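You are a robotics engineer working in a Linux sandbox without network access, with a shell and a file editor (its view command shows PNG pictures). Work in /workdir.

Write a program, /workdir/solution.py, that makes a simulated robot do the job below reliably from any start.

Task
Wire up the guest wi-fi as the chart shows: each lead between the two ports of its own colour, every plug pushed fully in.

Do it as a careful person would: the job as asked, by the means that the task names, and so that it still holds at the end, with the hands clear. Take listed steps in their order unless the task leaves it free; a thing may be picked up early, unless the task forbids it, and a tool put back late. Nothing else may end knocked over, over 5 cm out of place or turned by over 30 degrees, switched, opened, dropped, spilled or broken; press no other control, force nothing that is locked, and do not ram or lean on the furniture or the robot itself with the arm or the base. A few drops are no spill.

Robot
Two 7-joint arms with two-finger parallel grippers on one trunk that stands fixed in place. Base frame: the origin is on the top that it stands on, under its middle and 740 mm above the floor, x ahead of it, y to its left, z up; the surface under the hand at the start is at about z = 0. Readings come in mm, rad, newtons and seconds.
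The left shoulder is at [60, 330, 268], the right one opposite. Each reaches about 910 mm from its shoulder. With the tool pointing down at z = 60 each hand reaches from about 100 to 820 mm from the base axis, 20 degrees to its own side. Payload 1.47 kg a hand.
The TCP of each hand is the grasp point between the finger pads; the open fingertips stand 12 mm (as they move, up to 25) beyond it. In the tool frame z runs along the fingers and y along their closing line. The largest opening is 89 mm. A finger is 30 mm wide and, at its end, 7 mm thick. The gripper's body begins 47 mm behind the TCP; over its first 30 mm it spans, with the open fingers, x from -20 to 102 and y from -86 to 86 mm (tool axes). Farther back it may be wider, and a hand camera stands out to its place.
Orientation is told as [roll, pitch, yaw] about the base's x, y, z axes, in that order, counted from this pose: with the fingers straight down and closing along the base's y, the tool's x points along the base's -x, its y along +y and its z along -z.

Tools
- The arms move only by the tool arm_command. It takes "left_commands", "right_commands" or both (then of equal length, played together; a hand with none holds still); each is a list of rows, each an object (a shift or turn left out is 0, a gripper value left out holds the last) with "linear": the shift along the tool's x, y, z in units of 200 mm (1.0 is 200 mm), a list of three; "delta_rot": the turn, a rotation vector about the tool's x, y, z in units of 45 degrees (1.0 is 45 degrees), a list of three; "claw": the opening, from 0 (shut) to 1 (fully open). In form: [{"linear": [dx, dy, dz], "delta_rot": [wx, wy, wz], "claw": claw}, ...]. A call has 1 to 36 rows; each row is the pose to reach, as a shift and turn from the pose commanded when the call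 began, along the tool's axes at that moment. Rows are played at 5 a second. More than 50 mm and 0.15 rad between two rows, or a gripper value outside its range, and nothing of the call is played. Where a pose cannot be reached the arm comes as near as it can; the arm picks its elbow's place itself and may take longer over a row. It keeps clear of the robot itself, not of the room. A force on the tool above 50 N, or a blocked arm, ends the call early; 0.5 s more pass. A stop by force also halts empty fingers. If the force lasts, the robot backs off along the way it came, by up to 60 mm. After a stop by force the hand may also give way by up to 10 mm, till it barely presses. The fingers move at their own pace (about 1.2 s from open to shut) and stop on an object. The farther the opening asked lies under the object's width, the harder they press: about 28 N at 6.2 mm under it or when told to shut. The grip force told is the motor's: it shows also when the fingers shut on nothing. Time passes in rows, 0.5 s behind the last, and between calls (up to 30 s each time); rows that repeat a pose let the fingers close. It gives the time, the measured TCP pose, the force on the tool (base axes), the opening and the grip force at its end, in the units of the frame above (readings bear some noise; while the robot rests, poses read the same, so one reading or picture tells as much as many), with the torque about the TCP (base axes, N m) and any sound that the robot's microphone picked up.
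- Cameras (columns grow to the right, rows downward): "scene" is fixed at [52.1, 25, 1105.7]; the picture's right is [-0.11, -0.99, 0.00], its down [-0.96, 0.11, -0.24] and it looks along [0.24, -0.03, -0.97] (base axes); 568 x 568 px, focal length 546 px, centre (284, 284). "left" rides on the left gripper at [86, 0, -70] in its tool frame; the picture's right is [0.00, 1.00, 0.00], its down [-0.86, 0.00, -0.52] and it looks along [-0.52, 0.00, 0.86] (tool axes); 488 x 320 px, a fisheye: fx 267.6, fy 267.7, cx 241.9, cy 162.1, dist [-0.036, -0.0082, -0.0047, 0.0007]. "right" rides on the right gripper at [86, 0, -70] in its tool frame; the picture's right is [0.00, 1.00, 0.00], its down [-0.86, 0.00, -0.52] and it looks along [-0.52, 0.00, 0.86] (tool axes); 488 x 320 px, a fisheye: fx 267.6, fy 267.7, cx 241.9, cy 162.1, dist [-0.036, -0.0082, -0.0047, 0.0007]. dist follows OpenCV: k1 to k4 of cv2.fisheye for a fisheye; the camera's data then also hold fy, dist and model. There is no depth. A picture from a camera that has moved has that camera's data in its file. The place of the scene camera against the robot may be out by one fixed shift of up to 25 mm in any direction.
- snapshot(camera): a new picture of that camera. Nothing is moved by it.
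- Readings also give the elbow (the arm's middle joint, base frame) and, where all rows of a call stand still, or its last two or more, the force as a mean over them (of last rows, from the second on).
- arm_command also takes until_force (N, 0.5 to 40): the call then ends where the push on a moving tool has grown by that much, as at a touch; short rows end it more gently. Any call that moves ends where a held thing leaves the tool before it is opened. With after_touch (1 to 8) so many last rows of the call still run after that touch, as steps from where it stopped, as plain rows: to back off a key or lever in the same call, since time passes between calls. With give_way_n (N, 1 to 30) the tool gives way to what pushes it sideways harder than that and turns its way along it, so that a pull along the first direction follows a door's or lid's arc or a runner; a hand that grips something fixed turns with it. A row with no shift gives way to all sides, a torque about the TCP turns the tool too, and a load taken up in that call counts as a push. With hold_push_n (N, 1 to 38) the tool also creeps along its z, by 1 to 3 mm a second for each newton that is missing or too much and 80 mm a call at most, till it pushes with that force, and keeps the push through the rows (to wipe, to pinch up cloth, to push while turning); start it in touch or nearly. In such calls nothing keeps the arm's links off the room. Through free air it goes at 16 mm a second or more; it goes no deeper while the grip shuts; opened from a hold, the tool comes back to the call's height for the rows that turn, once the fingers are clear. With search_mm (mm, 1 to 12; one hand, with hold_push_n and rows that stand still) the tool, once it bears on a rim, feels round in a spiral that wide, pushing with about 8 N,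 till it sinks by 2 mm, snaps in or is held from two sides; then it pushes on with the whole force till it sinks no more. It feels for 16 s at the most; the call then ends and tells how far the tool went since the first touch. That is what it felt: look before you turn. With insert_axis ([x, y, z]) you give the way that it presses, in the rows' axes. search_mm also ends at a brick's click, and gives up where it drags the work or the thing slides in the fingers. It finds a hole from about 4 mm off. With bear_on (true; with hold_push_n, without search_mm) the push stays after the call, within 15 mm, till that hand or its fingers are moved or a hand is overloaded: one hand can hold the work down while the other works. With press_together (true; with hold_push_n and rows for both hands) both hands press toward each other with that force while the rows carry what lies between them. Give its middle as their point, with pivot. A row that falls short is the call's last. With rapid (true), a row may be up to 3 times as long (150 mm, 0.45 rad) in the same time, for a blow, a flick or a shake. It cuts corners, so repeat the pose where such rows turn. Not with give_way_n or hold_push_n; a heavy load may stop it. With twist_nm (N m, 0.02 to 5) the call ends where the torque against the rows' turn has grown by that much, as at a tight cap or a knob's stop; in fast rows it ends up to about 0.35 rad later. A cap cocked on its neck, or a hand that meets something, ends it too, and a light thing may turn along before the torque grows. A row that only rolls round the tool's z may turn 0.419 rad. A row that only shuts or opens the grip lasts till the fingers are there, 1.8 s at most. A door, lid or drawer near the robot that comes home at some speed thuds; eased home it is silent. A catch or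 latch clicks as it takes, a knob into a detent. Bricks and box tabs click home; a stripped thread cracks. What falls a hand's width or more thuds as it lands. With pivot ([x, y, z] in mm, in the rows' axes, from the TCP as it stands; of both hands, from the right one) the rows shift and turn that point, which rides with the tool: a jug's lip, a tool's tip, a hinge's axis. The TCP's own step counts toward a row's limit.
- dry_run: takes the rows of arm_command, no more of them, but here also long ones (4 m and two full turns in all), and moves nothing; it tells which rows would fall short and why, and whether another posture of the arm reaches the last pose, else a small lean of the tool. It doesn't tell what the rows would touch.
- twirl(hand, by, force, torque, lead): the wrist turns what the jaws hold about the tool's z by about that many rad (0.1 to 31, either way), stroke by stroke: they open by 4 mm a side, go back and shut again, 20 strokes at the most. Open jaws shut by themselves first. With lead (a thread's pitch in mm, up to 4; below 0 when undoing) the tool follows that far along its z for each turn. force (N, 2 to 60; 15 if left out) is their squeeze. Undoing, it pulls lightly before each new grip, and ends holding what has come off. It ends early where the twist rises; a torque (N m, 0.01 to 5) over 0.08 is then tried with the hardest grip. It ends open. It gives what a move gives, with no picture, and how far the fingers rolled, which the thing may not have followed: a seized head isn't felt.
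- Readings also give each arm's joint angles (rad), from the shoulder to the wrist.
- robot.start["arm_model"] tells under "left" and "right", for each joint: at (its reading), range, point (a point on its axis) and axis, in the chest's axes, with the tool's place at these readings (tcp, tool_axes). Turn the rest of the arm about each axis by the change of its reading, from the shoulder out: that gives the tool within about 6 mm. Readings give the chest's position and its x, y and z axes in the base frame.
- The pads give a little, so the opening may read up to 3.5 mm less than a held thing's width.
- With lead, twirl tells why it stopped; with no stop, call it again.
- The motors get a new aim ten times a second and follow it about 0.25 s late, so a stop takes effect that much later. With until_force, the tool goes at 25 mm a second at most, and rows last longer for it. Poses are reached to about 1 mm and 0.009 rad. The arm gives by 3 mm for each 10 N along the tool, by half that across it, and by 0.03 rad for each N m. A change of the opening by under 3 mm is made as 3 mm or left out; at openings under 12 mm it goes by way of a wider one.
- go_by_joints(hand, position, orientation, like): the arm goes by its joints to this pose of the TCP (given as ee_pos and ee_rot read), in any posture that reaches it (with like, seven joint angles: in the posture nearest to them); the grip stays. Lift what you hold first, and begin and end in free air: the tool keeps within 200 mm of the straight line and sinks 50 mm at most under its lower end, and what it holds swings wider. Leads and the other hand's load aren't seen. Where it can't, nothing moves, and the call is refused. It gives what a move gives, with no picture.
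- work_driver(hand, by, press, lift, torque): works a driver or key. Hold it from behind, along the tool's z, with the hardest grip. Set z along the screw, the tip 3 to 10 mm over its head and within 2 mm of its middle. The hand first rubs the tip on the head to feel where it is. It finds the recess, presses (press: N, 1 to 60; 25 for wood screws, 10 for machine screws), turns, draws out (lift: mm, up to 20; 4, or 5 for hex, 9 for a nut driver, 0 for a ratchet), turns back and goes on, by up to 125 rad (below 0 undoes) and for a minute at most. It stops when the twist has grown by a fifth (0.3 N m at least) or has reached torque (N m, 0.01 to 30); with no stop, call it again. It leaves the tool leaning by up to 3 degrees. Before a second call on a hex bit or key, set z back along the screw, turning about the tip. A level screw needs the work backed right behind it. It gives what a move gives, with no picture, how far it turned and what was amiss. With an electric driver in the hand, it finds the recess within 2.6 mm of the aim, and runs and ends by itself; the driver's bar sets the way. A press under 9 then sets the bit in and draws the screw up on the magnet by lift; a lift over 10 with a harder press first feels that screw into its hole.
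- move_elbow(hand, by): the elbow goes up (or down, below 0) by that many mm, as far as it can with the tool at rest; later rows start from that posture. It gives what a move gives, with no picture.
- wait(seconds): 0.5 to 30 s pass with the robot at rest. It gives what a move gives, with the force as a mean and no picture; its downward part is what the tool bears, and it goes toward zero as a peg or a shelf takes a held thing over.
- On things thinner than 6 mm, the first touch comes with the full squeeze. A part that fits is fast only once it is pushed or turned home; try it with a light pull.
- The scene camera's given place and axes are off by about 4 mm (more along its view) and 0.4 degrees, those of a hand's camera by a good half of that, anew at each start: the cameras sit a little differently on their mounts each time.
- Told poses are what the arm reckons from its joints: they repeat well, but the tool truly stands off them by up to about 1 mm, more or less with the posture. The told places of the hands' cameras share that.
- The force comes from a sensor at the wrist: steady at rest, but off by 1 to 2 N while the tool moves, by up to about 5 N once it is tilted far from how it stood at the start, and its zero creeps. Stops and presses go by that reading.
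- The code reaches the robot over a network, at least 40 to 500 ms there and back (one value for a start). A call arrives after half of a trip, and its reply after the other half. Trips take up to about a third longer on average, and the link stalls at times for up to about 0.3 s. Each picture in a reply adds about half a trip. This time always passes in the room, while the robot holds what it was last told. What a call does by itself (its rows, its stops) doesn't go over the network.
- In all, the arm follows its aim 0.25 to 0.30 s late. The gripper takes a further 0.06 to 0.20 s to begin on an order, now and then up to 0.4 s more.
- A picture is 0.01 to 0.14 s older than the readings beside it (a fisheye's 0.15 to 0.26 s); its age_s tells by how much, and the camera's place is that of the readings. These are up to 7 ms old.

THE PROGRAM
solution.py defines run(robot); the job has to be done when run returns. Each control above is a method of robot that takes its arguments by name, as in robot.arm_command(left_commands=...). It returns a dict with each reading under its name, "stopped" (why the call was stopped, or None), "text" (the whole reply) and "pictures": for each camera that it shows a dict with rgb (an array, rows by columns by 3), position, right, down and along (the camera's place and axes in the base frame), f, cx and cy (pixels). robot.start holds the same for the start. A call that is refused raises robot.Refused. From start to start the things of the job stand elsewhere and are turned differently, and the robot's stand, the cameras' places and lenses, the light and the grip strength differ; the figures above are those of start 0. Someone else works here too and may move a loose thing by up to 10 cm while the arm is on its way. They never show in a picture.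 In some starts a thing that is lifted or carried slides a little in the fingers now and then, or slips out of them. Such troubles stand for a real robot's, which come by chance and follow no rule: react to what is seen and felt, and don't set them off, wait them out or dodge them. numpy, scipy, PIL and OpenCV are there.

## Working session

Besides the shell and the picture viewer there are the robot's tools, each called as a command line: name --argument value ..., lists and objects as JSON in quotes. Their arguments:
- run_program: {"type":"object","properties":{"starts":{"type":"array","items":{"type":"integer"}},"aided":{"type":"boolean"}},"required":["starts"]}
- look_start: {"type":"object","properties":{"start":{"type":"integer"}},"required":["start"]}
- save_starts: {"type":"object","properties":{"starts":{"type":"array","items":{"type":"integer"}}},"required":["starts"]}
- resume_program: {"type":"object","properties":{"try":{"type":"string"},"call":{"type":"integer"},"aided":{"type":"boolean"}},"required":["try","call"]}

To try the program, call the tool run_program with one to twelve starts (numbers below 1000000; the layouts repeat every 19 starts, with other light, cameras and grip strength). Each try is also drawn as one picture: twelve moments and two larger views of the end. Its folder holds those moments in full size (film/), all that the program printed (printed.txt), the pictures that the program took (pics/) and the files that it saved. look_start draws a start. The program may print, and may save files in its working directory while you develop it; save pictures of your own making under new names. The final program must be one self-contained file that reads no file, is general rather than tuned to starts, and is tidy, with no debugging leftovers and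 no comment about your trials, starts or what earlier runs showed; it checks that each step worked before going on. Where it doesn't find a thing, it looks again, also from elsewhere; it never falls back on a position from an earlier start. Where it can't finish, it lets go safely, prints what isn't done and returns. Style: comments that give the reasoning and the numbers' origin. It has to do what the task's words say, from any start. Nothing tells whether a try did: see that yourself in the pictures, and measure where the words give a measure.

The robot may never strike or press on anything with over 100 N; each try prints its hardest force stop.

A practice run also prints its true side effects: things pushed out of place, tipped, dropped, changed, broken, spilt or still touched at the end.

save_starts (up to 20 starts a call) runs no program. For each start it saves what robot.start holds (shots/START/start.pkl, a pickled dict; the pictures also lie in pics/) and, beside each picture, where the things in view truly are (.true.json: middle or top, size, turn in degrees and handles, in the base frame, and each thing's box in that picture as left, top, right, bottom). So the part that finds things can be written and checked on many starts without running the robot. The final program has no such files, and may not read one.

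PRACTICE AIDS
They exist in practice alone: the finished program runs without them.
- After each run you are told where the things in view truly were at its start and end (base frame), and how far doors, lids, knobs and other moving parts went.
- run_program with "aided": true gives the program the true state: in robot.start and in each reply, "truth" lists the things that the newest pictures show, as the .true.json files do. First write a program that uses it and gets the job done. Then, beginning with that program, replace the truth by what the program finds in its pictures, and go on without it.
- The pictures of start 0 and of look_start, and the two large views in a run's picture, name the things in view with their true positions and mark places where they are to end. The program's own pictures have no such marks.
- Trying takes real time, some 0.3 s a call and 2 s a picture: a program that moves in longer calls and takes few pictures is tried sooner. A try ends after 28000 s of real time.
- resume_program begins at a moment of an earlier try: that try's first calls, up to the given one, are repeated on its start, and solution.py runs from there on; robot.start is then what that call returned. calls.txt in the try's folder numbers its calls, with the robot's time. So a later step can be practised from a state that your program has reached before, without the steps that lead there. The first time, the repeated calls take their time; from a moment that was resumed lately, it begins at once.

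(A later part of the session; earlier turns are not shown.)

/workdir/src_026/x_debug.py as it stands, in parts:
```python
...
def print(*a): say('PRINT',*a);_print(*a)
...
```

```bash
cd /workdir; sed -n 1211,1590p solution.py
```

```text
            # Laying a plug aside pays when it is the last one to hold up another lead's cord.
            aside = min([len(group) - 1.0 for group in blockers.values() if plug in group] + [wait])
            # A loop is better finished after the plugs inside it, but that is not worth a second grasp.
            wait += 2.5 * (len(self.empty_ports(plug.colour)) == 1 and any(
                self.encloses(plug.colour, other.middle) for other in self.plugs if other is not plug))
            failed = [style for place, style in self.failures if np.linalg.norm(place - plug.middle) < 12.0]
            others = [other for other in self.plugs if other is not plug and other.score > SURE]
            for grasp in possible_grasps(plug, others, self.surroundings(plug)):
                grasp.covered |= not self.clear_of_row(plug.at([0.0, plug.size.tip]))
                if not self.clear_of_row(grasp.hull(grasp.pose)):
                    continue
                for arm in self.arms:
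                    inner = min(arm.side * plug.point[1], arm.side * port.point[1] + 60.0 * (not grasp.can_push))
                    if inner > -ACROSS:
                        cost = (self.urgency(plug) + grasp.cost + 2.0 * grasp.covered + max(0.0, -inner) / 100
                                + len(failed) + 4.0 * failed.count(grasp.style)
                                - patience * self.hovers_over(arm, grasp))
                        yield (cost, arm, grasp, port, wait if grasp.can_push and not grasp.covered else np.inf,
                               aside + 3.5 * grasp.can_push + 1.5 * len(self.laid[plug.colour]))

    def choose(self, only=None, patience=0.0):
        """The easiest move that brings some plug (or `only` this one) nearer its port, or None."""
        best, spots = None, {}
        for cost, arm, grasp, port, to_plug, to_lay in sorted(self.options(only, patience),
                                                              key=lambda option: option[0] + min(option[4:])):
            if best and best.cost <= cost + min(to_plug, to_lay):
                break
            if not arm.plan([grasp.hover, grasp.pose]):
                continue
            key = grasp.plug, grasp.covered
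            if key not in spots:
                spots[key] = self.free_spots(grasp.plug, port, grasp.covered)
            ways = [(to_lay + extra, way, False) for extra, way in self.ways_to_spots(grasp, spots[key])]
            ways.append((to_plug, self.way_to_port(grasp, port), True))
            for extra, way, plugs_in in sorted(ways, key=lambda entry: entry[0]):
                if cost + extra >= (best.cost if best else np.inf):
                    break
                path = [grasp.hover, grasp.pose, *way]
                plan = len(arm.postures(way[-2])) and arm.plan(path)
                if plan:
                    total = cost + extra + plan[0] / 4
                    if not best or total < best.cost:
                        best = Move(total, arm, grasp, port, path, plan, plugs_in)
                    break
        return best

    def hovers_over(self, arm, grasp):
        """Whether the plug was last seen in the very last picture, from right over it."""
        view = grasp.plug.view
        return view is self.views[-1] and view.arm is arm and near(view.tool, arm.pose, 2.0, 0.05) \
            and near(view.tool, grasp.hover, 16.0, 0.3)

    # ---- handling a plug

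    def approach(self, move):
        """Bring the hand over the plug and look again, as it may have moved.

        Gives the move that fits what is seen from there, or None if another has become better.
        """
        first = move
        for looks in range(1, 6):
            arm, grasp = move.arm, move.grasp
            fresh = self.hovers_over(arm, grasp)
            self.make_room(arm, move.path)
            arm.begin(move.path, move.plan, grasp.opening)
            if fresh:
                return move
            self.views.append(arm.look())
            self.note(self.views[-1])
            seen = [plug for plug in self.plugs if plug.view is self.views[-1] and plug.colour == grasp.plug.colour
                    and np.linalg.norm(plug.middle - grasp.plug.middle) < 30.0 and plug.score > SURE - 0.1]
            if not seen:
                self.plugs = [plug for plug in self.plugs if plug is not grasp.plug]
                raise Trouble("it was not to be seen where it had been")
            # With every look there is more reason to take the plug from where the hand is.
            move = self.choose(seen[0], 1.5 * looks ** 2)
            if move is None:
                raise Trouble("there is no way to take it")
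            if move.cost > first.cost + 4.0 and self.second_thoughts[grasp.plug.colour] < 3:
                self.second_thoughts[grasp.plug.colour] += 1
                return None
        raise Trouble("it looked different each time")

    def carry_out(self, move):
        grasp = None
        try:
            move = self.approach(move)
            if move is None:
                return
            arm, grasp = move.arm, move.grasp
            self.plugs.remove(grasp.plug)
            self.pick(arm, grasp)
            arm.check_way(move.path[2:])
            if move.plugs_in:
                self.plug_in(arm, grasp, move.port, move.path[2:])
            else:
                self.lay_down(arm, grasp, move.path[2:])
        except Trouble as trouble:
            print("%s plug: %s" % (move.grasp.plug.colour, trouble))
            self.failures.append((move.grasp.plug.middle, move.grasp.style))
            if grasp is None:
                return
            self.let_go(arm, grasp)
        mates = [plug.middle for plug in self.plugs if plug.colour == grasp.plug.colour]
        self.overview(arm, arm.side * max(arm.side * np.mean([arm.aim[0], *mates], 0)[1], 0.0))

    def pick(self, arm, grasp):
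        """Feel down round the plug, grip it and make sure by its width that it is the plug alone."""
        if not arm.move(grasp.pose, until_force=7.0):
            if arm.pose[0][2] > grasp.pose[0][2] - grasp.floor + SHALLOW + 1.0:
                raise Trouble("the fingers met something on their way down")
            arm.move((arm.pose[0] + 1.5 * UP, grasp.pose[1]))
        arm.grip(0.0)
        # The neck tapers to a cord of 4 mm, which the soft pads read as about 3.
        if not (2.3 < arm.width < 8.0 if grasp.back == CORD_GRIP else abs(arm.width - grasp.width) < 1.2):
            raise Trouble("the fingers closed to %.1f mm, which is not its width" % arm.width)
        grasp.height, grasp.width = arm.pose[0][2], arm.width

    def check_held(self, arm, grasp):
        if abs(arm.width - grasp.width) > 2.0:
            raise Trouble("it slipped out of the fingers")

    def carry(self, arm, grasp, path):
        """Move with the plug; the call ends early if it drops or a cord is caught."""
        done = arm.move(*path, step=25.0, hold=2, until_force=15.0)
        self.check_held(arm, grasp)
        if not done:
            self.give_way(arm)
            raise Trouble("it was held back on its way")

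    def give_way(self, arm):
        """Follow the sideways pull of a caught cord, but not up to the boxes."""
        pull = arm.force * (1.0, 1.0, 0.0)
        place = arm.pose[0] + 25.0 * pull / max(np.linalg.norm(pull), 4.0)
        goal = place - max(0.0, 60.0 - self.distance(place)) * self.ahead, arm.aim[1]
        if arm.is_safe([goal]):
            arm.move(goal)

    def release(self, arm, opening):
        """Open and rise. A loop of cord that has got round the fingers drops off once it is slack."""
        arm.grip(opening)
        for _ in range(6):
            if arm.move(raised(arm.aim, 130.0), until_force=8.0) and np.linalg.norm(arm.force[:2]) < 7.0:
                return
            self.give_way(arm)

    def lay_down(self, arm, grasp, way):
        # The fingers may have stopped a little above their planned height.
        rise = (grasp.height - grasp.pose[0][2]) * UP
        *carried, down, _ = [(place + rise, tool) for place, tool in way]
        self.laid[grasp.plug.colour].append(down[0])
        self.carry(arm, grasp, carried)
        arm.move(down, until_force=5.0)
        self.release(arm, grasp.opening)

    def let_go(self, arm, grasp):
        """After trouble: put down gently whatever is still held, and get the hand up."""
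        # The TCP's height when the plug or the fingertips, whichever are lower, are just over the table.
        floor = grasp.pose[0][2] - grasp.plug.point[2] - min(grasp.floor, 0.0) + 0.5
        if 2.3 < arm.width < grasp.opening - 3.0 and arm.pose[0][2] > floor + 10.0:
            distance = self.distance(arm.pose[0])
            if distance < 75.0:
                # Close to the boxes the plug would be hard to take again.
                goal = arm.pose[0] - (115.0 - distance) * self.ahead, arm.aim[1]
                if arm.is_safe([goal]):
                    arm.move(goal, until_force=12.0)
            # A cord that brushes the plug may end the first way down.
            for _ in range(2):
                if arm.pose[0][2] > floor + 10.0:
                    arm.move((np.array([*arm.pose[0][:2], floor]), arm.aim[1]), until_force=5.0)
        self.release(arm, grasp.opening)

    def plug_in(self, arm, grasp, port, way):
        size, tool = grasp.plug.size, way[2][1]
        home = port.point - grasp.back * self.ahead + (grasp.height - size.height / 2) * UP
        start = home - (size.tip + 6.0) * self.ahead
        self.carry(arm, grasp, [*way[:2], (way[2][0] + (start[2] - way[2][0][2]) * UP, tool), (start, tool)])
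        rest, arm.snapped = arm.force, False
        # The arm stops up to a millimetre off its command; the next one makes up for that.
        arm.move((start + (start - arm.pose[0]) + 11.0 * self.ahead, tool), step=4.0, hold=2)
        if not self.latch(arm, grasp, rest, (home, tool)):
            arm.move((arm.pose[0] - (size.tip + 12.0) * self.ahead, tool), step=8.0)
            raise Trouble("it would not go into the " + str(port))
        self.seat(arm, rest, tool)
        port.filled, port.doubt = True, 0.0
        for plug in self.plugs:
            if not self.empty_ports(port.colour) and self.encloses(port.colour, plug.middle):
                self.loops_over[plug.colour].add(port.colour)
        self.release(arm, size.width + 12.0)

    def latch(self, arm, grasp, rest, goal):
        """From the mouth of the port, work the plug in; tells whether it was heard to snap."""
        home, tool = goal

        def to_go():
            return (home - arm.pose[0]) @ self.ahead

        rim = grasp.plug.size.tip - 1.5
        for attempt, limit in enumerate(PUSH_LIMITS):
            # Even a wedged plug gets to the latch, 5 mm from home, once it has been pushed.
            if not arm.snapped and to_go() > (5.5 if attempt else rim):
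                self.relax(arm, rest, tool)
                arm.move(arm.aim, hold_push_n=12.0, search_mm=6.0,
                         insert_axis=(arm.aim[1].T @ self.ahead).tolist())
            # Still on the rim, or slid back so far that the fingers are about to bear on the box:
            # the plug sits badly in them, and more force would not help.
            if arm.snapped or not -4.5 < to_go() < rim:
                break
            for force in [*np.arange(12.0, limit, 6.0), limit, limit]:
                if not arm.snapped:
                    self.press(arm, rest, tool, force)
                    self.check_held(arm, grasp)
            if not arm.snapped:
                # A wedged plug often goes home just as the load comes off.
                self.relax(arm, rest, tool)
        return arm.snapped

    def seat(self, arm, rest, tool):
        """The snap comes some 2 mm before the end; a firm push takes up the rest."""
        for force in (14.0, 22.0, PUSH_LIMITS[0]):
            self.press(arm, rest, tool, force)
        self.relax(arm, rest, tool)

    def press(self, arm, rest, tool, force):
        """One step toward a pure push of `force` along the port, with no load across it."""
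        axes = np.stack([self.ahead, self.across, UP], 1)
        step = axes @ GIVE @ (axes.T @ (arm.force - rest) + (force, 0.0, 0.0))
        step *= min(1.0, (6.0 if abs(force) > 5.0 else 25.0) / max(np.linalg.norm(step), 1e-6))
        # The push also tips the hand; the command tips back so that the plug stays level.
        level = turn(0.8 * np.clip(turn_between(arm.pose[1], tool), -0.03, 0.03))
        arm.move((arm.aim[0] + step, level @ arm.aim[1]), hold=2)

    def relax(self, arm, rest, tool):
        """Take the load off the arm, or it would spring forward as the fingers open."""
        for _ in range(4):
            if np.linalg.norm(arm.force - rest) < 3.5:
                break
            self.press(arm, rest, tool, 1.0)

    # ---- the whole

    def inspect(self, ports, leeway=1.0):
        """Look at the plugs in these ports and note how much doubt there is that they are fully in."""
        for arm in self.arms:
            unseen = sorted((port for port in ports if port.filled and self.nearer_arm(port.point[1]) is arm),
                            key=lambda port: arm.side * port.point[1])
            while unseen:
                group = [port for port in unseen if np.linalg.norm(port.point - unseen[0].point) < 110.0]
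                unseen = unseen[len(group):]
                sideways = np.mean([port.point for port in group], 0) @ self.across
                # Only a camera nearly straight over a plug shows how far it stands out.
                view = self.look_from(arm, [pose(self.before_row(distance, sideways, 150.0), self.yaw + yaw, lean)
                                            for distance, yaw, lean in ((-30.0, 0.0, 0.2), (95.0, np.pi, 0.1),
                                                                        (-10.0, 0.0, 0.1))], 28.0)
                for port in group if view else ():
                    score, gap, skew = seating(view, port, self.yaw)
                    # A seated plug reads within 2 mm and 0.1 rad of its place, and fits by over 0.65.
                    port.doubt = max(gap / 2.2 / leeway, abs(skew) / 0.1 / leeway, (1.0 - score) / 0.45)
                    port.gap = max(gap, 0.0) * (score > 0.55)

    def some_unlatched(self):
        """Whether a plug was heard to pop out and not to snap in again; the sound does not tell which."""
        return sum(arm.latched for arm in self.arms) < sum(port.filled for port in self.ports)

    def secure(self):
        """Check all plugs, and see to those that do not look or sound fully in."""
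        self.inspect(self.ports)
        for last_resort in (False, True):
            ranked = sorted((port for port in self.ports if port.filled), key=lambda port: -port.doubt)
            tried = []
            for port in [port for port in ranked if port.doubt > 1.0] or ranked:
                if port.doubt > 1.0 or self.some_unlatched():
                    firm = last_resort and port.doubt > 1.0 and not port.redone
                    self.retake(port, FIRM_PULL if firm else LIGHT_PULL * self.some_unlatched())
                    tried.append(port)
            # What is left of a small gap after a firm push is more likely an error of the reading.
            self.inspect(tried, leeway=1.6)

    def retake(self, port, pull):
        """Take hold of a plug in its port. If it comes out with this pull, lay it down; else push it home.

        A plug that has come loose droops and jams, so it goes in better from the table.
        """
        arm = self.nearer_arm(port.point[1])
        point = port.point - port.gap * self.ahead - SIZES[port.kind].height / 2 * UP
        plug = Plug(port.colour, port.kind, point, self.yaw, 1.0, None)
        for flip in (False, True):
            # The fingers open wide and reach 6 mm under the plug, as it may stand askew or droop.
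            grasp = Grasp(plug, PUSH_GRIP, -6.0, 24.0, 0.0, 0.0, flip)
            place, tool = grasp.pose
            path = [raised(grasp.pose, 130.0), grasp.pose,
                    *((place + shift * self.ahead, tool) for shift in (20.0, -35.0))]
            plan = arm.plan(path)
            if plan:
                try:
                    self.make_room(arm, path)
                    arm.begin(path, plan, grasp.opening)
                    self.pick(arm, grasp)
                    rest = arm.force
                    if pull and self.draw_out(arm, grasp, rest, pull):
                        port.filled, port.redone = False, True
                        return self.let_go(arm, grasp)
                    # A loose plug spends the first push on its way home.
                    for _ in range(2):
                        self.seat(arm, rest, tool)
                except Trouble as trouble:
                    print("%s plug: %s" % (port.colour, trouble))
                    port.filled = arm.width > 2.3       # less than the cord, so nothing is there
                return self.release(arm, plug.size.width + 12.0)

    def draw_out(self, arm, grasp, rest, pull):
        """Pull on a held plug with at most this force; tells whether it came out of its port."""
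        start, tool = grasp.pose
        for _ in range(8):
            self.press(arm, rest, tool, -pull)
            self.check_held(arm, grasp)
            if (start - arm.pose[0]) @ self.ahead > grasp.plug.size.tip + 4.0:
                return True
        self.relax(arm, rest, tool)
        return False

    def work(self):
        self.survey_ports()
        # Ten plugs take 10 to 15 moves; the rest allows for slips and plugs that were moved.
        idle = 0
        for _ in range(60):
            if all(port.filled for port in self.ports):
                self.secure()
                if all(port.filled for port in self.ports):
                    return
            if self.unmatched_ports():
                self.search_table()
            move = self.choose()
            if move:
                idle = 0
                self.carry_out(move)
            else:
                idle += 1
                if idle > 4:
                    raise Trouble("no loose plug is left within reach")
                for plug in self.plugs:
                    plug.score = min(plug.score, SURE)
        raise Trouble("too many attempts failed")

    def withdraw(self):
        """Leave both hands empty and well above everything."""
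        for arm in self.arms:
            if arm.width < 20.0:
                arm.grip(28.0)
            for height in (230.0, 190.0, 150.0):
                if arm.is_safe([raised(arm.aim, height)]):
                    arm.move(raised(arm.aim, height), until_force=15.0)
                    break

    def report(self):
        faults = ["the two %s ports were not both found" % colour for colour in COLOURS
                  if sum(port.colour == colour for port in self.ports) < 2]
        faults += ["the %s has no plug in it" % port for port in self.ports if not port.filled]
        faults += ["the plug in the %s does not look fully in" % port for port in self.ports
                   if port.filled and port.doubt > 1.0]
        if self.some_unlatched():
            faults.append("a plug was heard to pop out and not to snap in again")
        for fault in faults:
            print("Not done: %s." % fault)
        if not faults:
            print("All five leads are plugged in.")


def run(robot):
    job = Job(robot)
    try:
        job.work()
    except (Trouble, robot.Refused) as trouble:
        print("Stopped early: %s." % trouble)
    job.withdraw()
    job.report()
```

run_program --starts '[114000,114001,114003,114005,114006,114007]'

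```text
start 114000: the program ran to its end; ended at 652 s after 339 calls; force stops 0; side effects: none; picture: runs/028_start114000/film.png
truly, at the start (base frame, mm): green lead middle [206.0, 345.0, 3.0]; green plug middle [282.0, 431.0, 7.0], turned -73.0 degrees; green plug middle [318.0, 316.0, 7.0], turned -73.0 degrees; yellow lead middle [198.0, 171.0, 3.0]; yellow plug middle [281.0, 251.0, 7.0], turned -77.0 degrees; yellow plug middle [307.0, 133.0, 7.0], turned -77.0 degrees; blue lead middle [249.0, -83.0, 4.0]; blue plug middle [355.0, -17.0, 7.0], turned -92.0 degrees; blue plug middle [349.0, -157.0, 7.0], turned -92.0 degrees; red lead middle [238.0, -118.0, 3.0]; red plug middle [361.0, -55.0, 6.0], turned -96.0 degrees; red plug middle [333.0, -211.0, 6.0], turned -98.0 degrees; white lead middle [257.0, -410.0, 3.0]; white plug middle [364.0, -357.0, 5.0], turned -96.0 degrees; white plug middle [350.0, -486.0, 5.0], turned -96.0 degrees
truly, at the end (base frame, mm): green lead middle [311.0, 330.0, 30.0]; green plug middle [408.0, 380.0, 50.0], turned -90.0 degrees; green plug middle [408.0, 280.0, 50.0], turned -90.0 degrees; yellow lead middle [311.0, 150.0, 30.0]; yellow plug middle [408.0, 200.0, 50.0], turned -90.0 degrees; yellow plug middle [408.0, 100.0, 50.0], turned -90.0 degrees; blue lead middle [309.0, -55.0, 27.0]; blue plug middle [408.0, 25.0, 50.0], turned -90.0 degrees; blue plug middle [408.0, -135.0, 50.0], turned -91.0 degrees; red lead middle [315.0, -170.0, 26.0]; red plug middle [406.0, -45.0, 50.0], turned -89.0 degrees; red plug middle [406.0, -295.0, 50.0], turned -90.0 degrees; white lead middle [313.0, -285.0, 30.0]; white plug middle [406.0, -195.0, 50.0], turned -90.0 degrees; white plug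 middle [406.0, -375.0, 50.0], turned -90.0 degrees
All five leads are plugged in.

start 114001: the program ran to its end; ended at 969 s after 404 calls; force stops 0; side effects: none; picture: runs/028_start114001/film.png
truly, at the start (base frame, mm): green lead middle [222.0, 155.0, 3.0]; green plug middle [315.0, 222.0, 7.0], turned -85.0 degrees; green plug middle [325.0, 103.0, 7.0], turned -85.0 degrees; yellow lead middle [198.0, 104.0, 4.0]; yellow plug middle [308.0, 140.0, 7.0], turned -103.0 degrees; yellow plug middle [280.0, 24.0, 7.0], turned -104.0 degrees; blue lead middle [249.0, -138.0, 3.0]; blue plug middle [300.0, -23.0, 7.0], turned -58.0 degrees; blue plug middle [374.0, -142.0, 7.0], turned -58.0 degrees; red lead middle [158.0, -185.0, 3.0]; red plug middle [272.0, -113.0, 6.0], turned -94.0 degrees; red plug middle [260.0, -273.0, 6.0], turned -94.0 degrees; white lead middle [154.0, -495.0, 3.0]; white plug middle [242.0, -414.0, 5.0], turned -80.0 degrees; white plug middle [265.0, -542.0, 5.0], turned -80.0 degrees
truly, at the end (base frame, mm): green lead middle [311.0, 230.0, 31.0]; green plug middle [408.0, 280.0, 50.0], turned -90.0 degrees; green plug middle [408.0, 180.0, 50.0], turned -90.0 degrees; yellow lead middle [311.0, 50.0, 31.0]; yellow plug middle [408.0, 100.0, 50.0], turned -90.0 degrees; yellow plug middle [408.0, 0.0, 50.0], turned -90.0 degrees; blue lead middle [310.0, -155.0, 26.0]; blue plug middle [408.0, -75.0, 50.0], turned -90.0 degrees; blue plug middle [408.0, -235.0, 50.0], turned -90.0 degrees; red lead middle [313.0, -270.0, 31.0]; red plug middle [407.0, -145.0, 50.0], turned -90.0 degrees; red plug middle [407.0, -395.0, 50.0], turned -90.0 degrees; white lead middle [313.0, -385.0, 29.0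]; white plug middle [406.0, -295.0, 50.0], turned -90.0 degrees; white plug middle [406.0, -475.0, 50.0], turned -90.0 degrees
blue plug: it would not go into the blue network port at y = -75
blue plug: the right arm took another posture than planned
blue plug: the right arm took another posture than planned
All five leads are plugged in.

start 114003: the program ran to its end; ended at 618 s after 300 calls; force stops 0; side effects: none; picture: runs/028_start114003/film.png
truly, at the start (base frame, mm): green lead middle [128.0, 126.0, 3.0]; green plug middle [222.0, 191.0, 7.0], turned -86.0 degrees; green plug middle [230.0, 72.0, 7.0], turned -86.0 degrees; yellow lead middle [260.0, 44.0, 4.0]; yellow plug middle [373.0, 42.0, 7.0], turned -120.0 degrees; yellow plug middle [313.0, -62.0, 7.0], turned -120.0 degrees; blue lead middle [240.0, -73.0, 3.0]; blue plug middle [353.0, -19.0, 7.0], turned -98.0 degrees; blue plug middle [332.0, -157.0, 7.0], turned -98.0 degrees; red lead middle [253.0, -283.0, 3.0]; red plug middle [357.0, -196.0, 6.0], turned -86.0 degrees; red plug middle [367.0, -356.0, 6.0], turned -86.0 degrees; white lead middle [215.0, -516.0, 3.0]; white plug middle [301.0, -433.0, 5.0], turned -79.0 degrees; white plug middle [327.0, -560.0, 5.0], turned -79.0 degrees
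truly, at the end (base frame, mm): green lead middle [313.0, 225.0, 28.0]; green plug middle [408.0, 280.0, 50.0], turned -90.0 degrees; green plug middle [408.0, 180.0, 50.0], turned -89.0 degrees; yellow lead middle [310.0, 56.0, 32.0]; yellow plug middle [408.0, 100.0, 50.0], turned -90.0 degrees; yellow plug middle [408.0, 0.0, 50.0], turned -90.0 degrees; blue lead middle [312.0, -153.0, 23.0]; blue plug middle [408.0, -75.0, 50.0], turned -91.0 degrees; blue plug middle [408.0, -235.0, 50.0], turned -91.0 degrees; red lead middle [314.0, -269.0, 28.0]; red plug middle [406.0, -145.0, 50.0], turned -90.0 degrees; red plug middle [407.0, -395.0, 50.0], turned -90.0 degrees; white lead middle [312.0, -384.0, 30.0]; white plug middle [406.0, -295.0, 50.0], turned -90.0 degrees; white plug middle [406.0, -475.0, 50.0], turned -91.0 degrees
All five leads are plugged in.

start 114005: the program ran to its end; ended at 521 s after 258 calls; force stops 0; side effects: none; picture: runs/028_start114005/film.png
truly, at the start (base frame, mm): green lead middle [249.0, 302.0, 3.0]; green plug middle [311.0, 399.0, 7.0], turned -64.0 degrees; green plug middle [363.0, 291.0, 7.0], turned -64.0 degrees; yellow lead middle [198.0, 145.0, 3.0]; yellow plug middle [312.0, 160.0, 7.0], turned -114.0 degrees; yellow plug middle [263.0, 50.0, 7.0], turned -114.0 degrees; blue lead middle [255.0, -5.0, 7.0]; blue plug middle [346.0, 77.0, 7.0], turned -80.0 degrees; blue plug middle [370.0, -61.0, 7.0], turned -80.0 degrees; red lead middle [201.0, -73.0, 3.0]; red plug middle [321.0, -11.0, 6.0], turned -99.0 degrees; red plug middle [297.0, -169.0, 6.0], turned -99.0 degrees; white lead middle [236.0, -333.0, 3.0]; white plug middle [290.0, -226.0, 5.0], turned -59.0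 degrees; white plug middle [357.0, -337.0, 5.0], turned -59.0 degrees
truly, at the end (base frame, mm): green lead middle [311.0, 330.0, 31.0]; green plug middle [408.0, 380.0, 50.0], turned -90.0 degrees; green plug middle [408.0, 280.0, 50.0], turned -90.0 degrees; yellow lead middle [311.0, 150.0, 31.0]; yellow plug middle [408.0, 200.0, 50.0], turned -90.0 degrees; yellow plug middle [408.0, 100.0, 50.0], turned -90.0 degrees; blue lead middle [308.0, -50.0, 33.0]; blue plug middle [408.0, 25.0, 50.0], turned -90.0 degrees; blue plug middle [408.0, -135.0, 50.0], turned -91.0 degrees; red lead middle [314.0, -169.0, 29.0]; red plug middle [407.0, -45.0, 50.0], turned -90.0 degrees; red plug middle [407.0, -295.0, 50.0], turned -90.0 degrees; white lead middle [313.0, -285.0, 28.0]; white plug middle [406.0, -195.0, 50.0], turned -89.0 degrees; white plug middle [406.0, -375.0, 50.0], turned -90.0 degrees
All five leads are plugged in.

start 114006: the program ran to its end; ended at 541 s after 272 calls; force stops 0; side effects: none; picture: runs/028_start114006/film.png
truly, at the start (base frame, mm): green lead middle [201.0, 306.0, 3.0]; green plug middle [315.0, 326.0, 7.0], turned -111.0 degrees; green plug middle [271.0, 214.0, 7.0], turned -111.0 degrees; yellow lead middle [171.0, 102.0, 4.0]; yellow plug middle [270.0, 161.0, 7.0], turned -90.0 degrees; yellow plug middle [270.0, 41.0, 7.0], turned -91.0 degrees; blue lead middle [219.0, 27.0, 4.0]; blue plug middle [330.0, 87.0, 7.0], turned -96.0 degrees; blue plug middle [313.0, -60.0, 7.0], turned -100.0 degrees; red lead middle [262.0, -103.0, 3.0]; red plug middle [378.0, -32.0, 6.0], turned -96.0 degrees; red plug middle [362.0, -191.0, 6.0], turned -95.0 degrees; white lead middle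 [211.0, -387.0, 3.0]; white plug middle [316.0, -329.0, 5.0], turned -94.0 degrees; white plug middle [308.0, -458.0, 5.0], turned -94.0 degrees
truly, at the end (base frame, mm): green lead middle [311.0, 330.0, 32.0]; green plug middle [408.0, 380.0, 50.0], turned -90.0 degrees; green plug middle [408.0, 280.0, 50.0], turned -89.0 degrees; yellow lead middle [311.0, 149.0, 32.0]; yellow plug middle [408.0, 200.0, 50.0], turned -90.0 degrees; yellow plug middle [408.0, 100.0, 50.0], turned -89.0 degrees; blue lead middle [309.0, -55.0, 27.0]; blue plug middle [408.0, 25.0, 50.0], turned -89.0 degrees; blue plug middle [408.0, -135.0, 50.0], turned -91.0 degrees; red lead middle [315.0, -169.0, 27.0]; red plug middle [407.0, -45.0, 50.0], turned -90.0 degrees; red plug middle [407.0, -295.0, 50.0], turned -90.0 degrees; white lead middle [313.0, -284.0, 29.0]; white plug middle [406.0, -195.0, 49.0], turned -90.0 degrees; white plug middle [406.0, -375.0, 50.0], turned -91.0 degrees
All five leads are plugged in.

start 114007: the program ran to its end; ended at 728 s after 350 calls; force stops 0; side effects: none; picture: runs/028_start114007/film.png
truly, at the start (base frame, mm): green lead middle [250.0, 176.0, 3.0]; green plug middle [333.0, 255.0, 7.0], turned -77.0 degrees; green plug middle [359.0, 138.0, 7.0], turned -77.0 degrees; yellow lead middle [160.0, -16.0, 4.0]; yellow plug middle [234.0, 73.0, 7.0], turned -71.0 degrees; yellow plug middle [274.0, -40.0, 7.0], turned -72.0 degrees; blue lead middle [249.0, -20.0, 3.0]; blue plug middle [352.0, 52.0, 7.0], turned -89.0 degrees; blue plug middle [354.0, -88.0, 7.0], turned -89.0 degrees; red lead middle [196.0, -240.0, 3.0]; red plug middle [289.0, -142.0, 6.0], turned -80.0 degrees; red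 plug middle [317.0, -300.0, 6.0], turned -80.0 degrees; white lead middle [224.0, -456.0, 3.0]; white plug middle [322.0, -387.0, 5.0], turned -88.0 degrees; white plug middle [328.0, -517.0, 5.0], turned -88.0 degrees
truly, at the end (base frame, mm): green lead middle [311.0, 280.0, 31.0]; green plug middle [408.0, 330.0, 50.0], turned -90.0 degrees; green plug middle [408.0, 230.0, 50.0], turned -90.0 degrees; yellow lead middle [311.0, 99.0, 33.0]; yellow plug middle [408.0, 150.0, 50.0], turned -89.0 degrees; yellow plug middle [408.0, 50.0, 50.0], turned -90.0 degrees; blue lead middle [310.0, -104.0, 27.0]; blue plug middle [408.0, -25.0, 50.0], turned -90.0 degrees; blue plug middle [408.0, -185.0, 50.0], turned -90.0 degrees; red lead middle [315.0, -219.0, 27.0]; red plug middle [407.0, -95.0, 50.0], turned -91.0 degrees; red plug middle [407.0, -345.0, 50.0], turned -90.0 degrees; white lead middle [312.0, -335.0, 30.0]; white plug middle [406.0, -245.0, 50.0], turned -89.0 degrees; white plug middle [406.0, -425.0, 50.0], turned -90.0 degrees
All five leads are plugged in.
```

```bash
cd /workdir; md5sum solution.py; ls runs | grep -E "^02[89]|^03"; cat runs/028_start114001/printed.txt; grep -n -i -E "thud|pop|leaves|left the tool" runs/028_*/calls.txt | head
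```

```text
bffedb58db276511120a392f59202b5c  solution.py
028_start114000
028_start114001
028_start114003
028_start114005
028_start114006
028_start114007
blue plug: it would not go into the blue network port at y = -75
blue plug: the right arm took another posture than planned
blue plug: the right arm took another posture than planned
All five leads are plugged in.
```

View /workdir/runs/028_start114001/film.png

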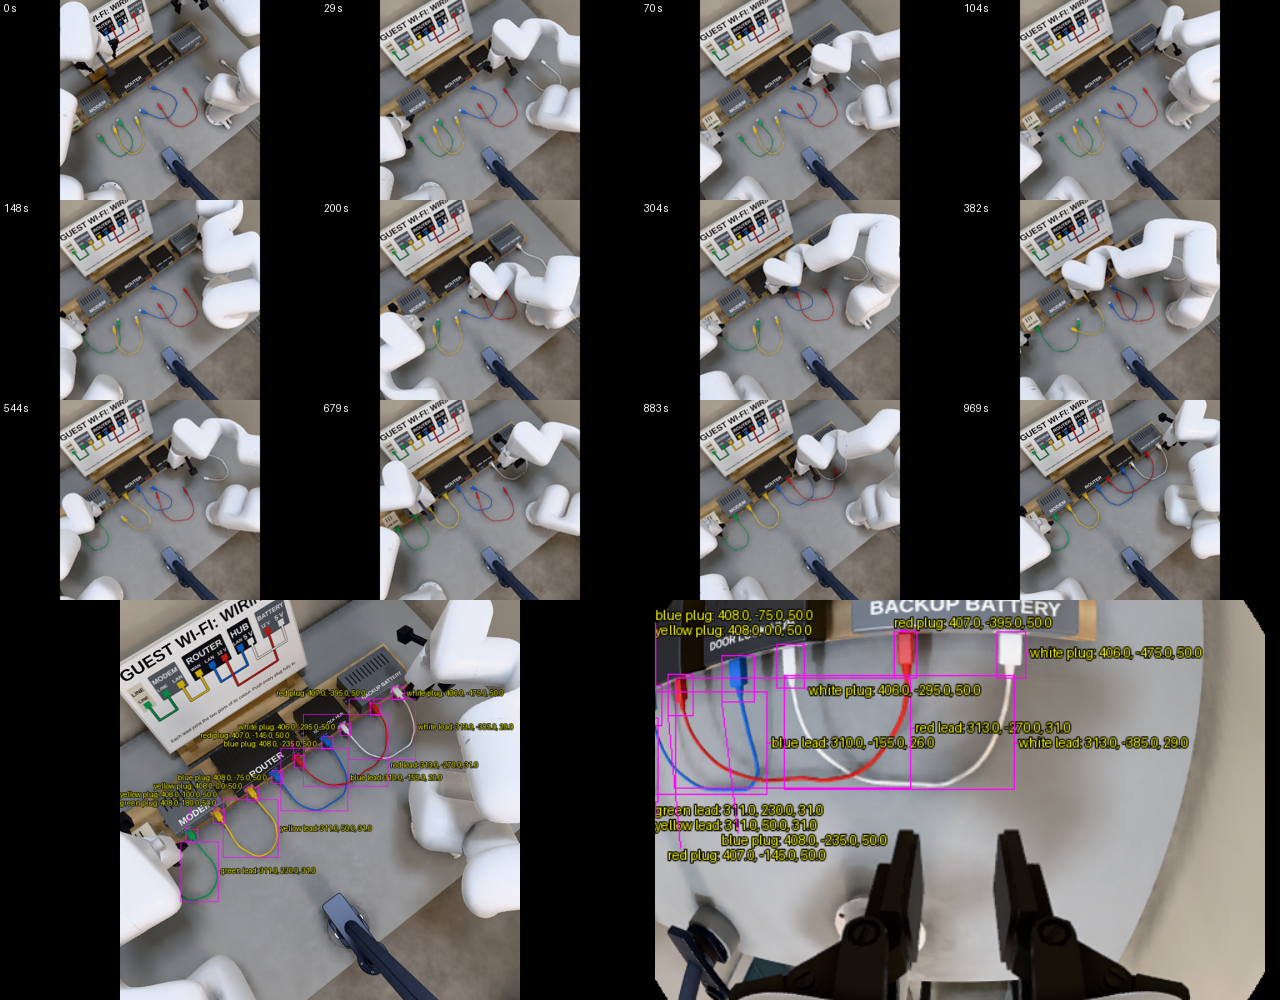

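run_program --starts '[114011,114012,114013,114017,114018,114002]'

```text
start 114011: the program ran to its end; ended at 655 s after 354 calls; force stops 0; side effects: none; picture: runs/029_start114011/film.png
truly, at the start (base frame, mm): green lead middle [188.0, 465.0, 3.0]; green plug middle [282.0, 531.0, 7.0], turned -86.0 degrees; green plug middle [290.0, 411.0, 7.0], turned -86.0 degrees; yellow lead middle [278.0, 207.0, 3.0]; yellow plug middle [373.0, 272.0, 7.0], turned -87.0 degrees; yellow plug middle [379.0, 152.0, 7.0], turned -87.0 degrees; blue lead middle [255.0, 48.0, 3.0]; blue plug middle [315.0, 92.0, 7.0], turned -71.0 degrees; blue plug middle [361.0, -40.0, 7.0], turned -71.0 degrees; red lead middle [117.0, 37.0, 3.0]; red plug middle [235.0, 102.0, 6.0], turned -98.0 degrees; red plug middle [214.0, -57.0, 6.0], turned -98.0 degrees; white lead middle [135.0, -154.0, 3.0]; white plug middle [238.0, -93.0, 5.0], turned -92.0 degrees; white plug middle [234.0, -222.0, 5.0], turned -92.0 degrees
truly, at the end (base frame, mm): green lead middle [311.0, 431.0, 32.0]; green plug middle [408.0, 480.0, 50.0], turned -91.0 degrees; green plug middle [408.0, 380.0, 50.0], turned -90.0 degrees; yellow lead middle [311.0, 249.0, 30.0]; yellow plug middle [408.0, 300.0, 50.0], turned -90.0 degrees; yellow plug middle [408.0, 200.0, 50.0], turned -89.0 degrees; blue lead middle [336.0, 88.0, 35.0]; blue plug middle [408.0, 125.0, 50.0], turned -90.0 degrees; blue plug middle [408.0, -35.0, 50.0], turned -90.0 degrees; red lead middle [314.0, -69.0, 28.0]; red plug middle [407.0, 55.0, 50.0], turned -90.0 degrees; red plug middle [407.0, -195.0, 50.0], turned -90.0 degrees; white lead middle [313.0, -185.0, 30.0]; white plug middle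 [406.0, -95.0, 50.0], turned -90.0 degrees; white plug middle [406.0, -275.0, 50.0], turned -90.0 degrees
All five leads are plugged in.

start 114012: the program ran to its end; ended at 591 s after 305 calls; force stops 0; side effects: none; picture: runs/029_start114012/film.png
truly, at the start (base frame, mm): green lead middle [241.0, 461.0, 3.0]; green plug middle [355.0, 444.0, 7.0], turned -130.0 degrees; green plug middle [278.0, 352.0, 7.0], turned -130.0 degrees; yellow lead middle [255.0, 127.0, 3.0]; yellow plug middle [367.0, 154.0, 7.0], turned -108.0 degrees; yellow plug middle [330.0, 40.0, 7.0], turned -108.0 degrees; blue lead middle [254.0, -73.0, 3.0]; blue plug middle [362.0, -9.0, 7.0], turned -93.0 degrees; blue plug middle [354.0, -148.0, 7.0], turned -93.0 degrees; red lead middle [163.0, -91.0, 3.0]; red plug middle [284.0, -31.0, 6.0], turned -100.0 degrees; red plug middle [257.0, -190.0, 6.0], turned -101.0 degrees; white lead middle [202.0, -390.0, 3.0]; white plug middle [260.0, -285.0, 5.0], turned -61.0 degrees; white plug middle [322.0, -398.0, 5.0], turned -61.0 degrees
truly, at the end (base frame, mm): green lead middle [312.0, 332.0, 31.0]; green plug middle [408.0, 380.0, 50.0], turned -91.0 degrees; green plug middle [408.0, 280.0, 50.0], turned -90.0 degrees; yellow lead middle [311.0, 150.0, 31.0]; yellow plug middle [408.0, 200.0, 50.0], turned -90.0 degrees; yellow plug middle [408.0, 100.0, 50.0], turned -90.0 degrees; blue lead middle [309.0, -55.0, 27.0]; blue plug middle [408.0, 25.0, 50.0], turned -89.0 degrees; blue plug middle [408.0, -135.0, 50.0], turned -91.0 degrees; red lead middle [314.0, -169.0, 31.0]; red plug middle [406.0, -45.0, 51.0], turned -90.0 degrees; red plug middle [407.0, -295.0, 50.0], turned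 -91.0 degrees; white lead middle [312.0, -284.0, 31.0]; white plug middle [406.0, -195.0, 50.0], turned -90.0 degrees; white plug middle [406.0, -375.0, 50.0], turned -90.0 degrees
All five leads are plugged in.

start 114013: the program ran to its end; ended at 833 s after 343 calls; force stops 0; side effects: none; picture: runs/029_start114013/film.png
truly, at the start (base frame, mm): green lead middle [171.0, 208.0, 4.0]; green plug middle [251.0, 291.0, 7.0], turned -75.0 degrees; green plug middle [281.0, 176.0, 8.0], turned -74.0 degrees; yellow lead middle [255.0, 134.0, 3.0]; yellow plug middle [367.0, 162.0, 7.0], turned -108.0 degrees; yellow plug middle [331.0, 48.0, 7.0], turned -107.0 degrees; blue lead middle [205.0, -60.0, 3.0]; blue plug middle [322.0, -16.0, 7.0], turned -103.0 degrees; blue plug middle [290.0, -152.0, 7.0], turned -103.0 degrees; red lead middle [241.0, -139.0, 4.0]; red plug middle [364.0, -83.0, 6.0], turned -102.0 degrees; red plug middle [330.0, -240.0, 6.0], turned -102.0 degrees; white lead middle [200.0, -557.0, 3.0]; white plug middle [238.0, -443.0, 5.0], turned -51.0 degrees; white plug middle [320.0, -544.0, 5.0], turned -51.0 degrees
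truly, at the end (base frame, mm): green lead middle [311.0, 229.0, 31.0]; green plug middle [408.0, 280.0, 50.0], turned -90.0 degrees; green plug middle [408.0, 180.0, 50.0], turned -89.0 degrees; yellow lead middle [311.0, 49.0, 31.0]; yellow plug middle [408.0, 100.0, 50.0], turned -89.0 degrees; yellow plug middle [408.0, 0.0, 50.0], turned -90.0 degrees; blue lead middle [310.0, -154.0, 24.0]; blue plug middle [408.0, -75.0, 50.0], turned -90.0 degrees; blue plug middle [408.0, -235.0, 50.0], turned -90.0 degrees; red lead middle [314.0, -269.0, 28.0]; red plug middle [407.0, -145.0, 50.0], turned -90.0 degrees; red plug middle [407.0, -395.0, 50.0], turned -91.0 degrees; white lead middle [312.0, -384.0, 31.0]; white plug middle [406.0, -295.0, 50.0], turned -89.0 degrees; white plug middle [406.0, -475.0, 50.0], turned -91.0 degrees
All five leads are plugged in.

start 114017: the program ran to its end; ended at 830 s after 381 calls; force stops 0; side effects: none; picture: runs/029_start114017/film.png
truly, at the start (base frame, mm): green lead middle [245.0, 166.0, 3.0]; green plug middle [356.0, 194.0, 7.0], turned -107.0 degrees; green plug middle [322.0, 80.0, 7.0], turned -107.0 degrees; yellow lead middle [154.0, -59.0, 3.0]; yellow plug middle [211.0, 41.0, 7.0], turned -61.0 degrees; yellow plug middle [269.0, -65.0, 7.0], turned -61.0 degrees; blue lead middle [242.0, -8.0, 3.0]; blue plug middle [365.0, 11.0, 7.0], turned -115.0 degrees; blue plug middle [305.0, -116.0, 7.0], turned -115.0 degrees; red lead middle [252.0, -288.0, 3.0]; red plug middle [350.0, -195.0, 6.0], turned -83.0 degrees; red plug middle [370.0, -354.0, 6.0], turned -83.0 degrees; white lead middle [129.0, -493.0, 3.0]; white plug middle [175.0, -382.0, 5.0], turned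 -55.0 degrees; white plug middle [250.0, -488.0, 5.0], turned -55.0 degrees
truly, at the end (base frame, mm): green lead middle [312.0, 235.0, 30.0]; green plug middle [408.0, 280.0, 50.0], turned -90.0 degrees; green plug middle [408.0, 180.0, 50.0], turned -90.0 degrees; yellow lead middle [313.0, 51.0, 26.0]; yellow plug middle [408.0, 100.0, 50.0], turned -90.0 degrees; yellow plug middle [408.0, 0.0, 50.0], turned -89.0 degrees; blue lead middle [310.0, -152.0, 27.0]; blue plug middle [408.0, -75.0, 50.0], turned -90.0 degrees; blue plug middle [408.0, -235.0, 50.0], turned -91.0 degrees; red lead middle [316.0, -275.0, 27.0]; red plug middle [407.0, -145.0, 50.0], turned -89.0 degrees; red plug middle [406.0, -395.0, 50.0], turned -90.0 degrees; white lead middle [311.0, -385.0, 34.0]; white plug middle [406.0, -295.0, 51.0], turned -89.0 degrees; white plug middle [406.0, -475.0, 50.0], turned -90.0 degrees
All five leads are plugged in.

start 114018: the program ran to its end; ended at 527 s after 283 calls; force stops 0; side effects: none; picture: runs/029_start114018/film.png
truly, at the start (base frame, mm): green lead middle [226.0, 341.0, 3.0]; green plug middle [287.0, 439.0, 7.0], turned -64.0 degrees; green plug middle [341.0, 332.0, 7.0], turned -63.0 degrees; yellow lead middle [202.0, 248.0, 4.0]; yellow plug middle [316.0, 275.0, 7.0], turned -107.0 degrees; yellow plug middle [275.0, 156.0, 7.0], turned -114.0 degrees; blue lead middle [225.0, 8.0, 3.0]; blue plug middle [319.0, 92.0, 7.0], turned -83.0 degrees; blue plug middle [337.0, -47.0, 7.0], turned -83.0 degrees; red lead middle [205.0, -223.0, 3.0]; red plug middle [283.0, -113.0, 6.0], turned -72.0 degrees; red plug middle [333.0, -265.0, 6.0], turned -72.0 degrees; white lead middle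 [267.0, -404.0, 3.0]; white plug middle [359.0, -326.0, 5.0], turned -83.0 degrees; white plug middle [376.0, -455.0, 5.0], turned -83.0 degrees
truly, at the end (base frame, mm): green lead middle [311.0, 330.0, 32.0]; green plug middle [408.0, 380.0, 50.0], turned -90.0 degrees; green plug middle [408.0, 280.0, 50.0], turned -90.0 degrees; yellow lead middle [311.0, 151.0, 32.0]; yellow plug middle [408.0, 200.0, 50.0], turned -91.0 degrees; yellow plug middle [408.0, 100.0, 50.0], turned -90.0 degrees; blue lead middle [310.0, -55.0, 26.0]; blue plug middle [408.0, 25.0, 50.0], turned -90.0 degrees; blue plug middle [408.0, -135.0, 50.0], turned -91.0 degrees; red lead middle [314.0, -169.0, 29.0]; red plug middle [407.0, -45.0, 50.0], turned -90.0 degrees; red plug middle [407.0, -295.0, 50.0], turned -90.0 degrees; white lead middle [312.0, -284.0, 32.0]; white plug middle [406.0, -195.0, 50.0], turned -90.0 degrees; white plug middle [406.0, -375.0, 50.0], turned -90.0 degrees
All five leads are plugged in.

start 114002: the program ran to its end; ended at 627 s after 322 calls; force stops 0; side effects: none; picture: runs/029_start114002/film.png
truly, at the start (base frame, mm): green lead middle [204.0, 529.0, 3.0]; green plug middle [319.0, 524.0, 7.0], turned -124.0 degrees; green plug middle [252.0, 424.0, 7.0], turned -124.0 degrees; yellow lead middle [224.0, 332.0, 3.0]; yellow plug middle [340.0, 330.0, 7.0], turned -122.0 degrees; yellow plug middle [276.0, 229.0, 7.0], turned -122.0 degrees; blue lead middle [203.0, 105.0, 3.0]; blue plug middle [292.0, 184.0, 7.0], turned -81.0 degrees; blue plug middle [319.0, 64.0, 7.0], turned -79.0 degrees; red lead middle [195.0, -36.0, 3.0]; red plug middle [330.0, -15.0, 6.0], turned -117.0 degrees;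 red plug middle [254.0, -156.0, 6.0], turned -117.0 degrees; white lead middle [145.0, -138.0, 4.0]; white plug middle [258.0, -97.0, 5.0], turned -102.0 degrees; white plug middle [230.0, -224.0, 5.0], turned -103.0 degrees
truly, at the end (base frame, mm): green lead middle [311.0, 431.0, 32.0]; green plug middle [408.0, 480.0, 50.0], turned -91.0 degrees; green plug middle [408.0, 380.0, 50.0], turned -90.0 degrees; yellow lead middle [311.0, 251.0, 30.0]; yellow plug middle [408.0, 300.0, 50.0], turned -90.0 degrees; yellow plug middle [408.0, 200.0, 50.0], turned -90.0 degrees; blue lead middle [308.0, 46.0, 32.0]; blue plug middle [408.0, 125.0, 50.0], turned -90.0 degrees; blue plug middle [408.0, -35.0, 50.0], turned -91.0 degrees; red lead middle [315.0, -69.0, 27.0]; red plug middle [407.0, 55.0, 50.0], turned -90.0 degrees; red plug middle [407.0, -195.0, 50.0], turned -90.0 degrees; white lead middle [312.0, -185.0, 30.0]; white plug middle [406.0, -95.0, 50.0], turned -90.0 degrees; white plug middle [406.0, -275.0, 50.0], turned -90.0 degrees
All five leads are plugged in.
```

View /workdir/runs/029_start114011/film.png

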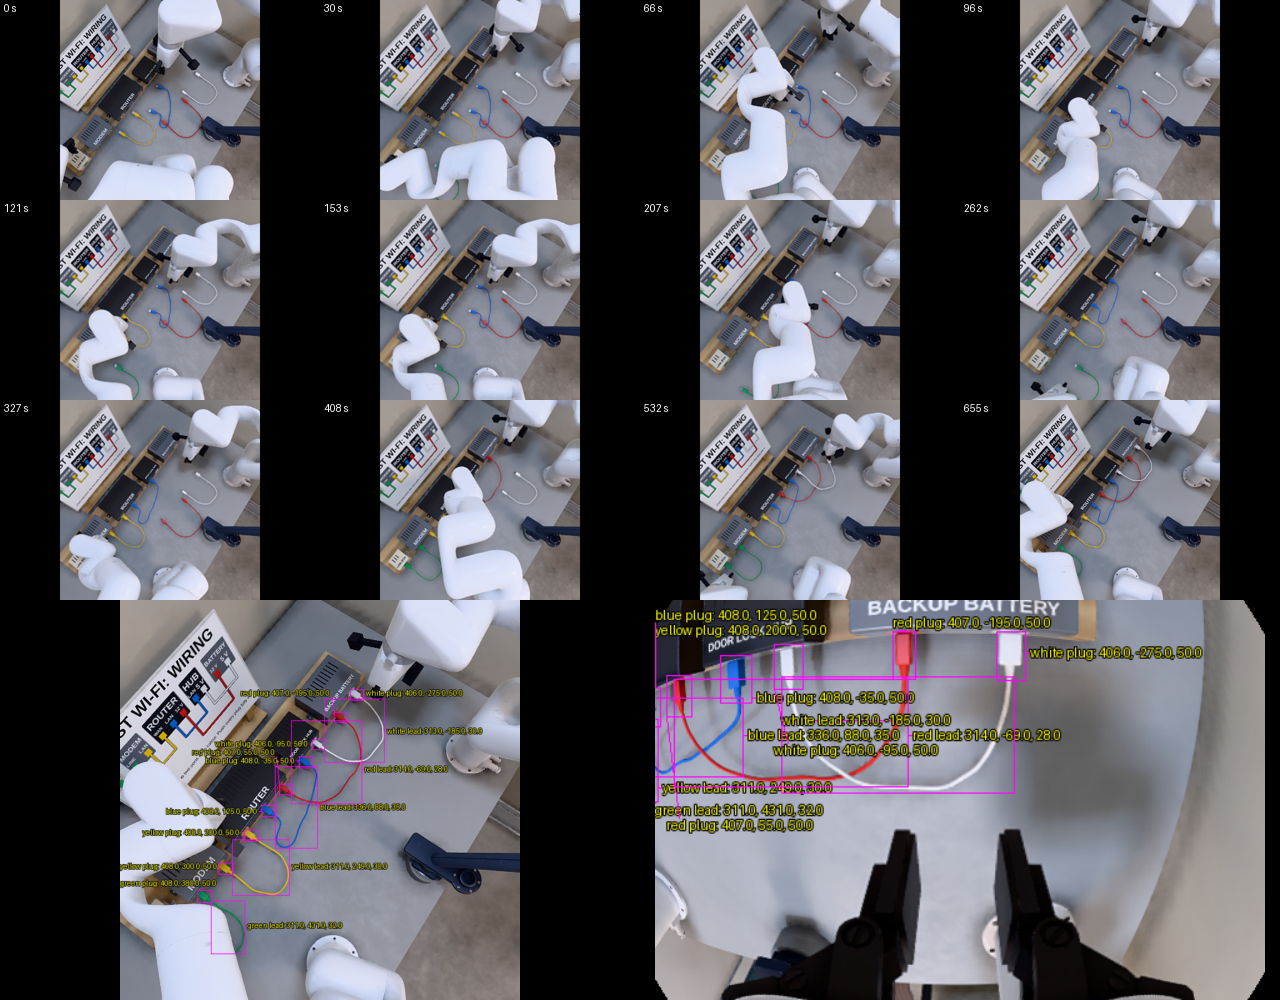

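```bash
cd /workdir; md5sum solution.py; ls runs/029_start114011 runs/029_start114011/film; head -c 900 runs/029_start114011/calls.txt; echo; for d in runs/028_* runs/029_*; do echo "$d: $(grep -c -i snap\  $d/calls.txt) $(grep -i -c -E 'thud|pop' $d/calls.txt) | $(tr '\n' '|' < $d/printed.txt)"; done
```

```text
bffedb58db276511120a392f59202b5c  solution.py
runs/029_start114011:
calls.txt
film
film.png
pics
printed.txt
solution.py

runs/029_start114011/film:
00_0s.png
01_30s.png
02_66s.png
03_96s.png
04_121s.png
05_153s.png
06_207s.png
07_262s.png
08_327s.png
09_408s.png
10_532s.png
11_655s.png
1 1.7 s go_by_joints
2 2.8 s arm_command
3 2.9 s snapshot
4 9.7 s go_by_joints
5 10.8 s arm_command
6 10.9 s snapshot
7 13.3 s go_by_joints
8 14.4 s arm_command
9 16.1 s arm_command
10 16.3 s snapshot
11 18.1 s arm_command
12 18.2 s snapshot
13 19.5 s arm_command
14 21.1 s go_by_joints
15 22.4 s arm_command
16 22.5 s snapshot
17 23.8 s arm_command
18 30.2 s go_by_joints
19 31.6 s arm_command
20 31.7 s snapshot
21 33.9 s arm_command
22 34.0 s snapshot
23 36.0 s arm_command
24 36.1 s snapshot
25 37.9 s arm_command
26 38.0 s snapshot
27 40.0 s arm_command
28 40.2 s snapshot
29 41.8 s arm_command
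30 41.9 s snapshot
31 43.5 s arm_command
32 43.6 s snapshot
33 46.3 s arm_command
34 53.3 s go_by_joints
35 54.4 s arm_command
36 55.3 s arm_command
37 55.4 s snapshot
38 58.4 s arm_command
39 58.5 s snapshot
40 65.6 s go_by_joints
41 66.7 s arm_command
42 66.8 s snapshot
43 69.3 s arm_command
44 75
runs/028_start114000: 0 0 | All five leads are plugged in.|
runs/028_start114001: 0 0 | blue plug: it would not go into the blue network port at y = -75|blue plug: the right arm took another posture than planned|blue plug: the right arm took another posture than planned|All five leads are plugged in.|
runs/028_start114003: 0 0 | All five leads are plugged in.|
runs/028_start114005: 0 0 | All five leads are plugged in.|
runs/028_start114006: 0 0 | All five leads are plugged in.|
runs/028_start114007: 0 0 | All five leads are plugged in.|
runs/029_start114002: 0 0 | All five leads are plugged in.|
runs/029_start114011: 0 0 | All five leads are plugged in.|
runs/029_start114012: 0 0 | All five leads are plugged in.|
runs/029_start114013: 0 0 | All five leads are plugged in.|
runs/029_start114017: 0 0 | All five leads are plugged in.|
runs/029_start114018: 0 0 | All five leads are plugged in.|
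```

```bash
cd /workdir; python3 -c "
from PIL import Image
im=Image.open('runs/029_start114011/film/11_655s.png'); print(im.size)
w,h=im.size
im.crop((int(w*.2),int(h*.2),int(w*.75),int(h*.8))).resize((990,1080),Image.LANCZOS).save('/tmp/end_114011.png')"; cmp solution.py runs/029_start114011/solution.py && cmp solution.py runs/028_start114000/solution.py && echo same
```

```text
(640, 400)
same
```

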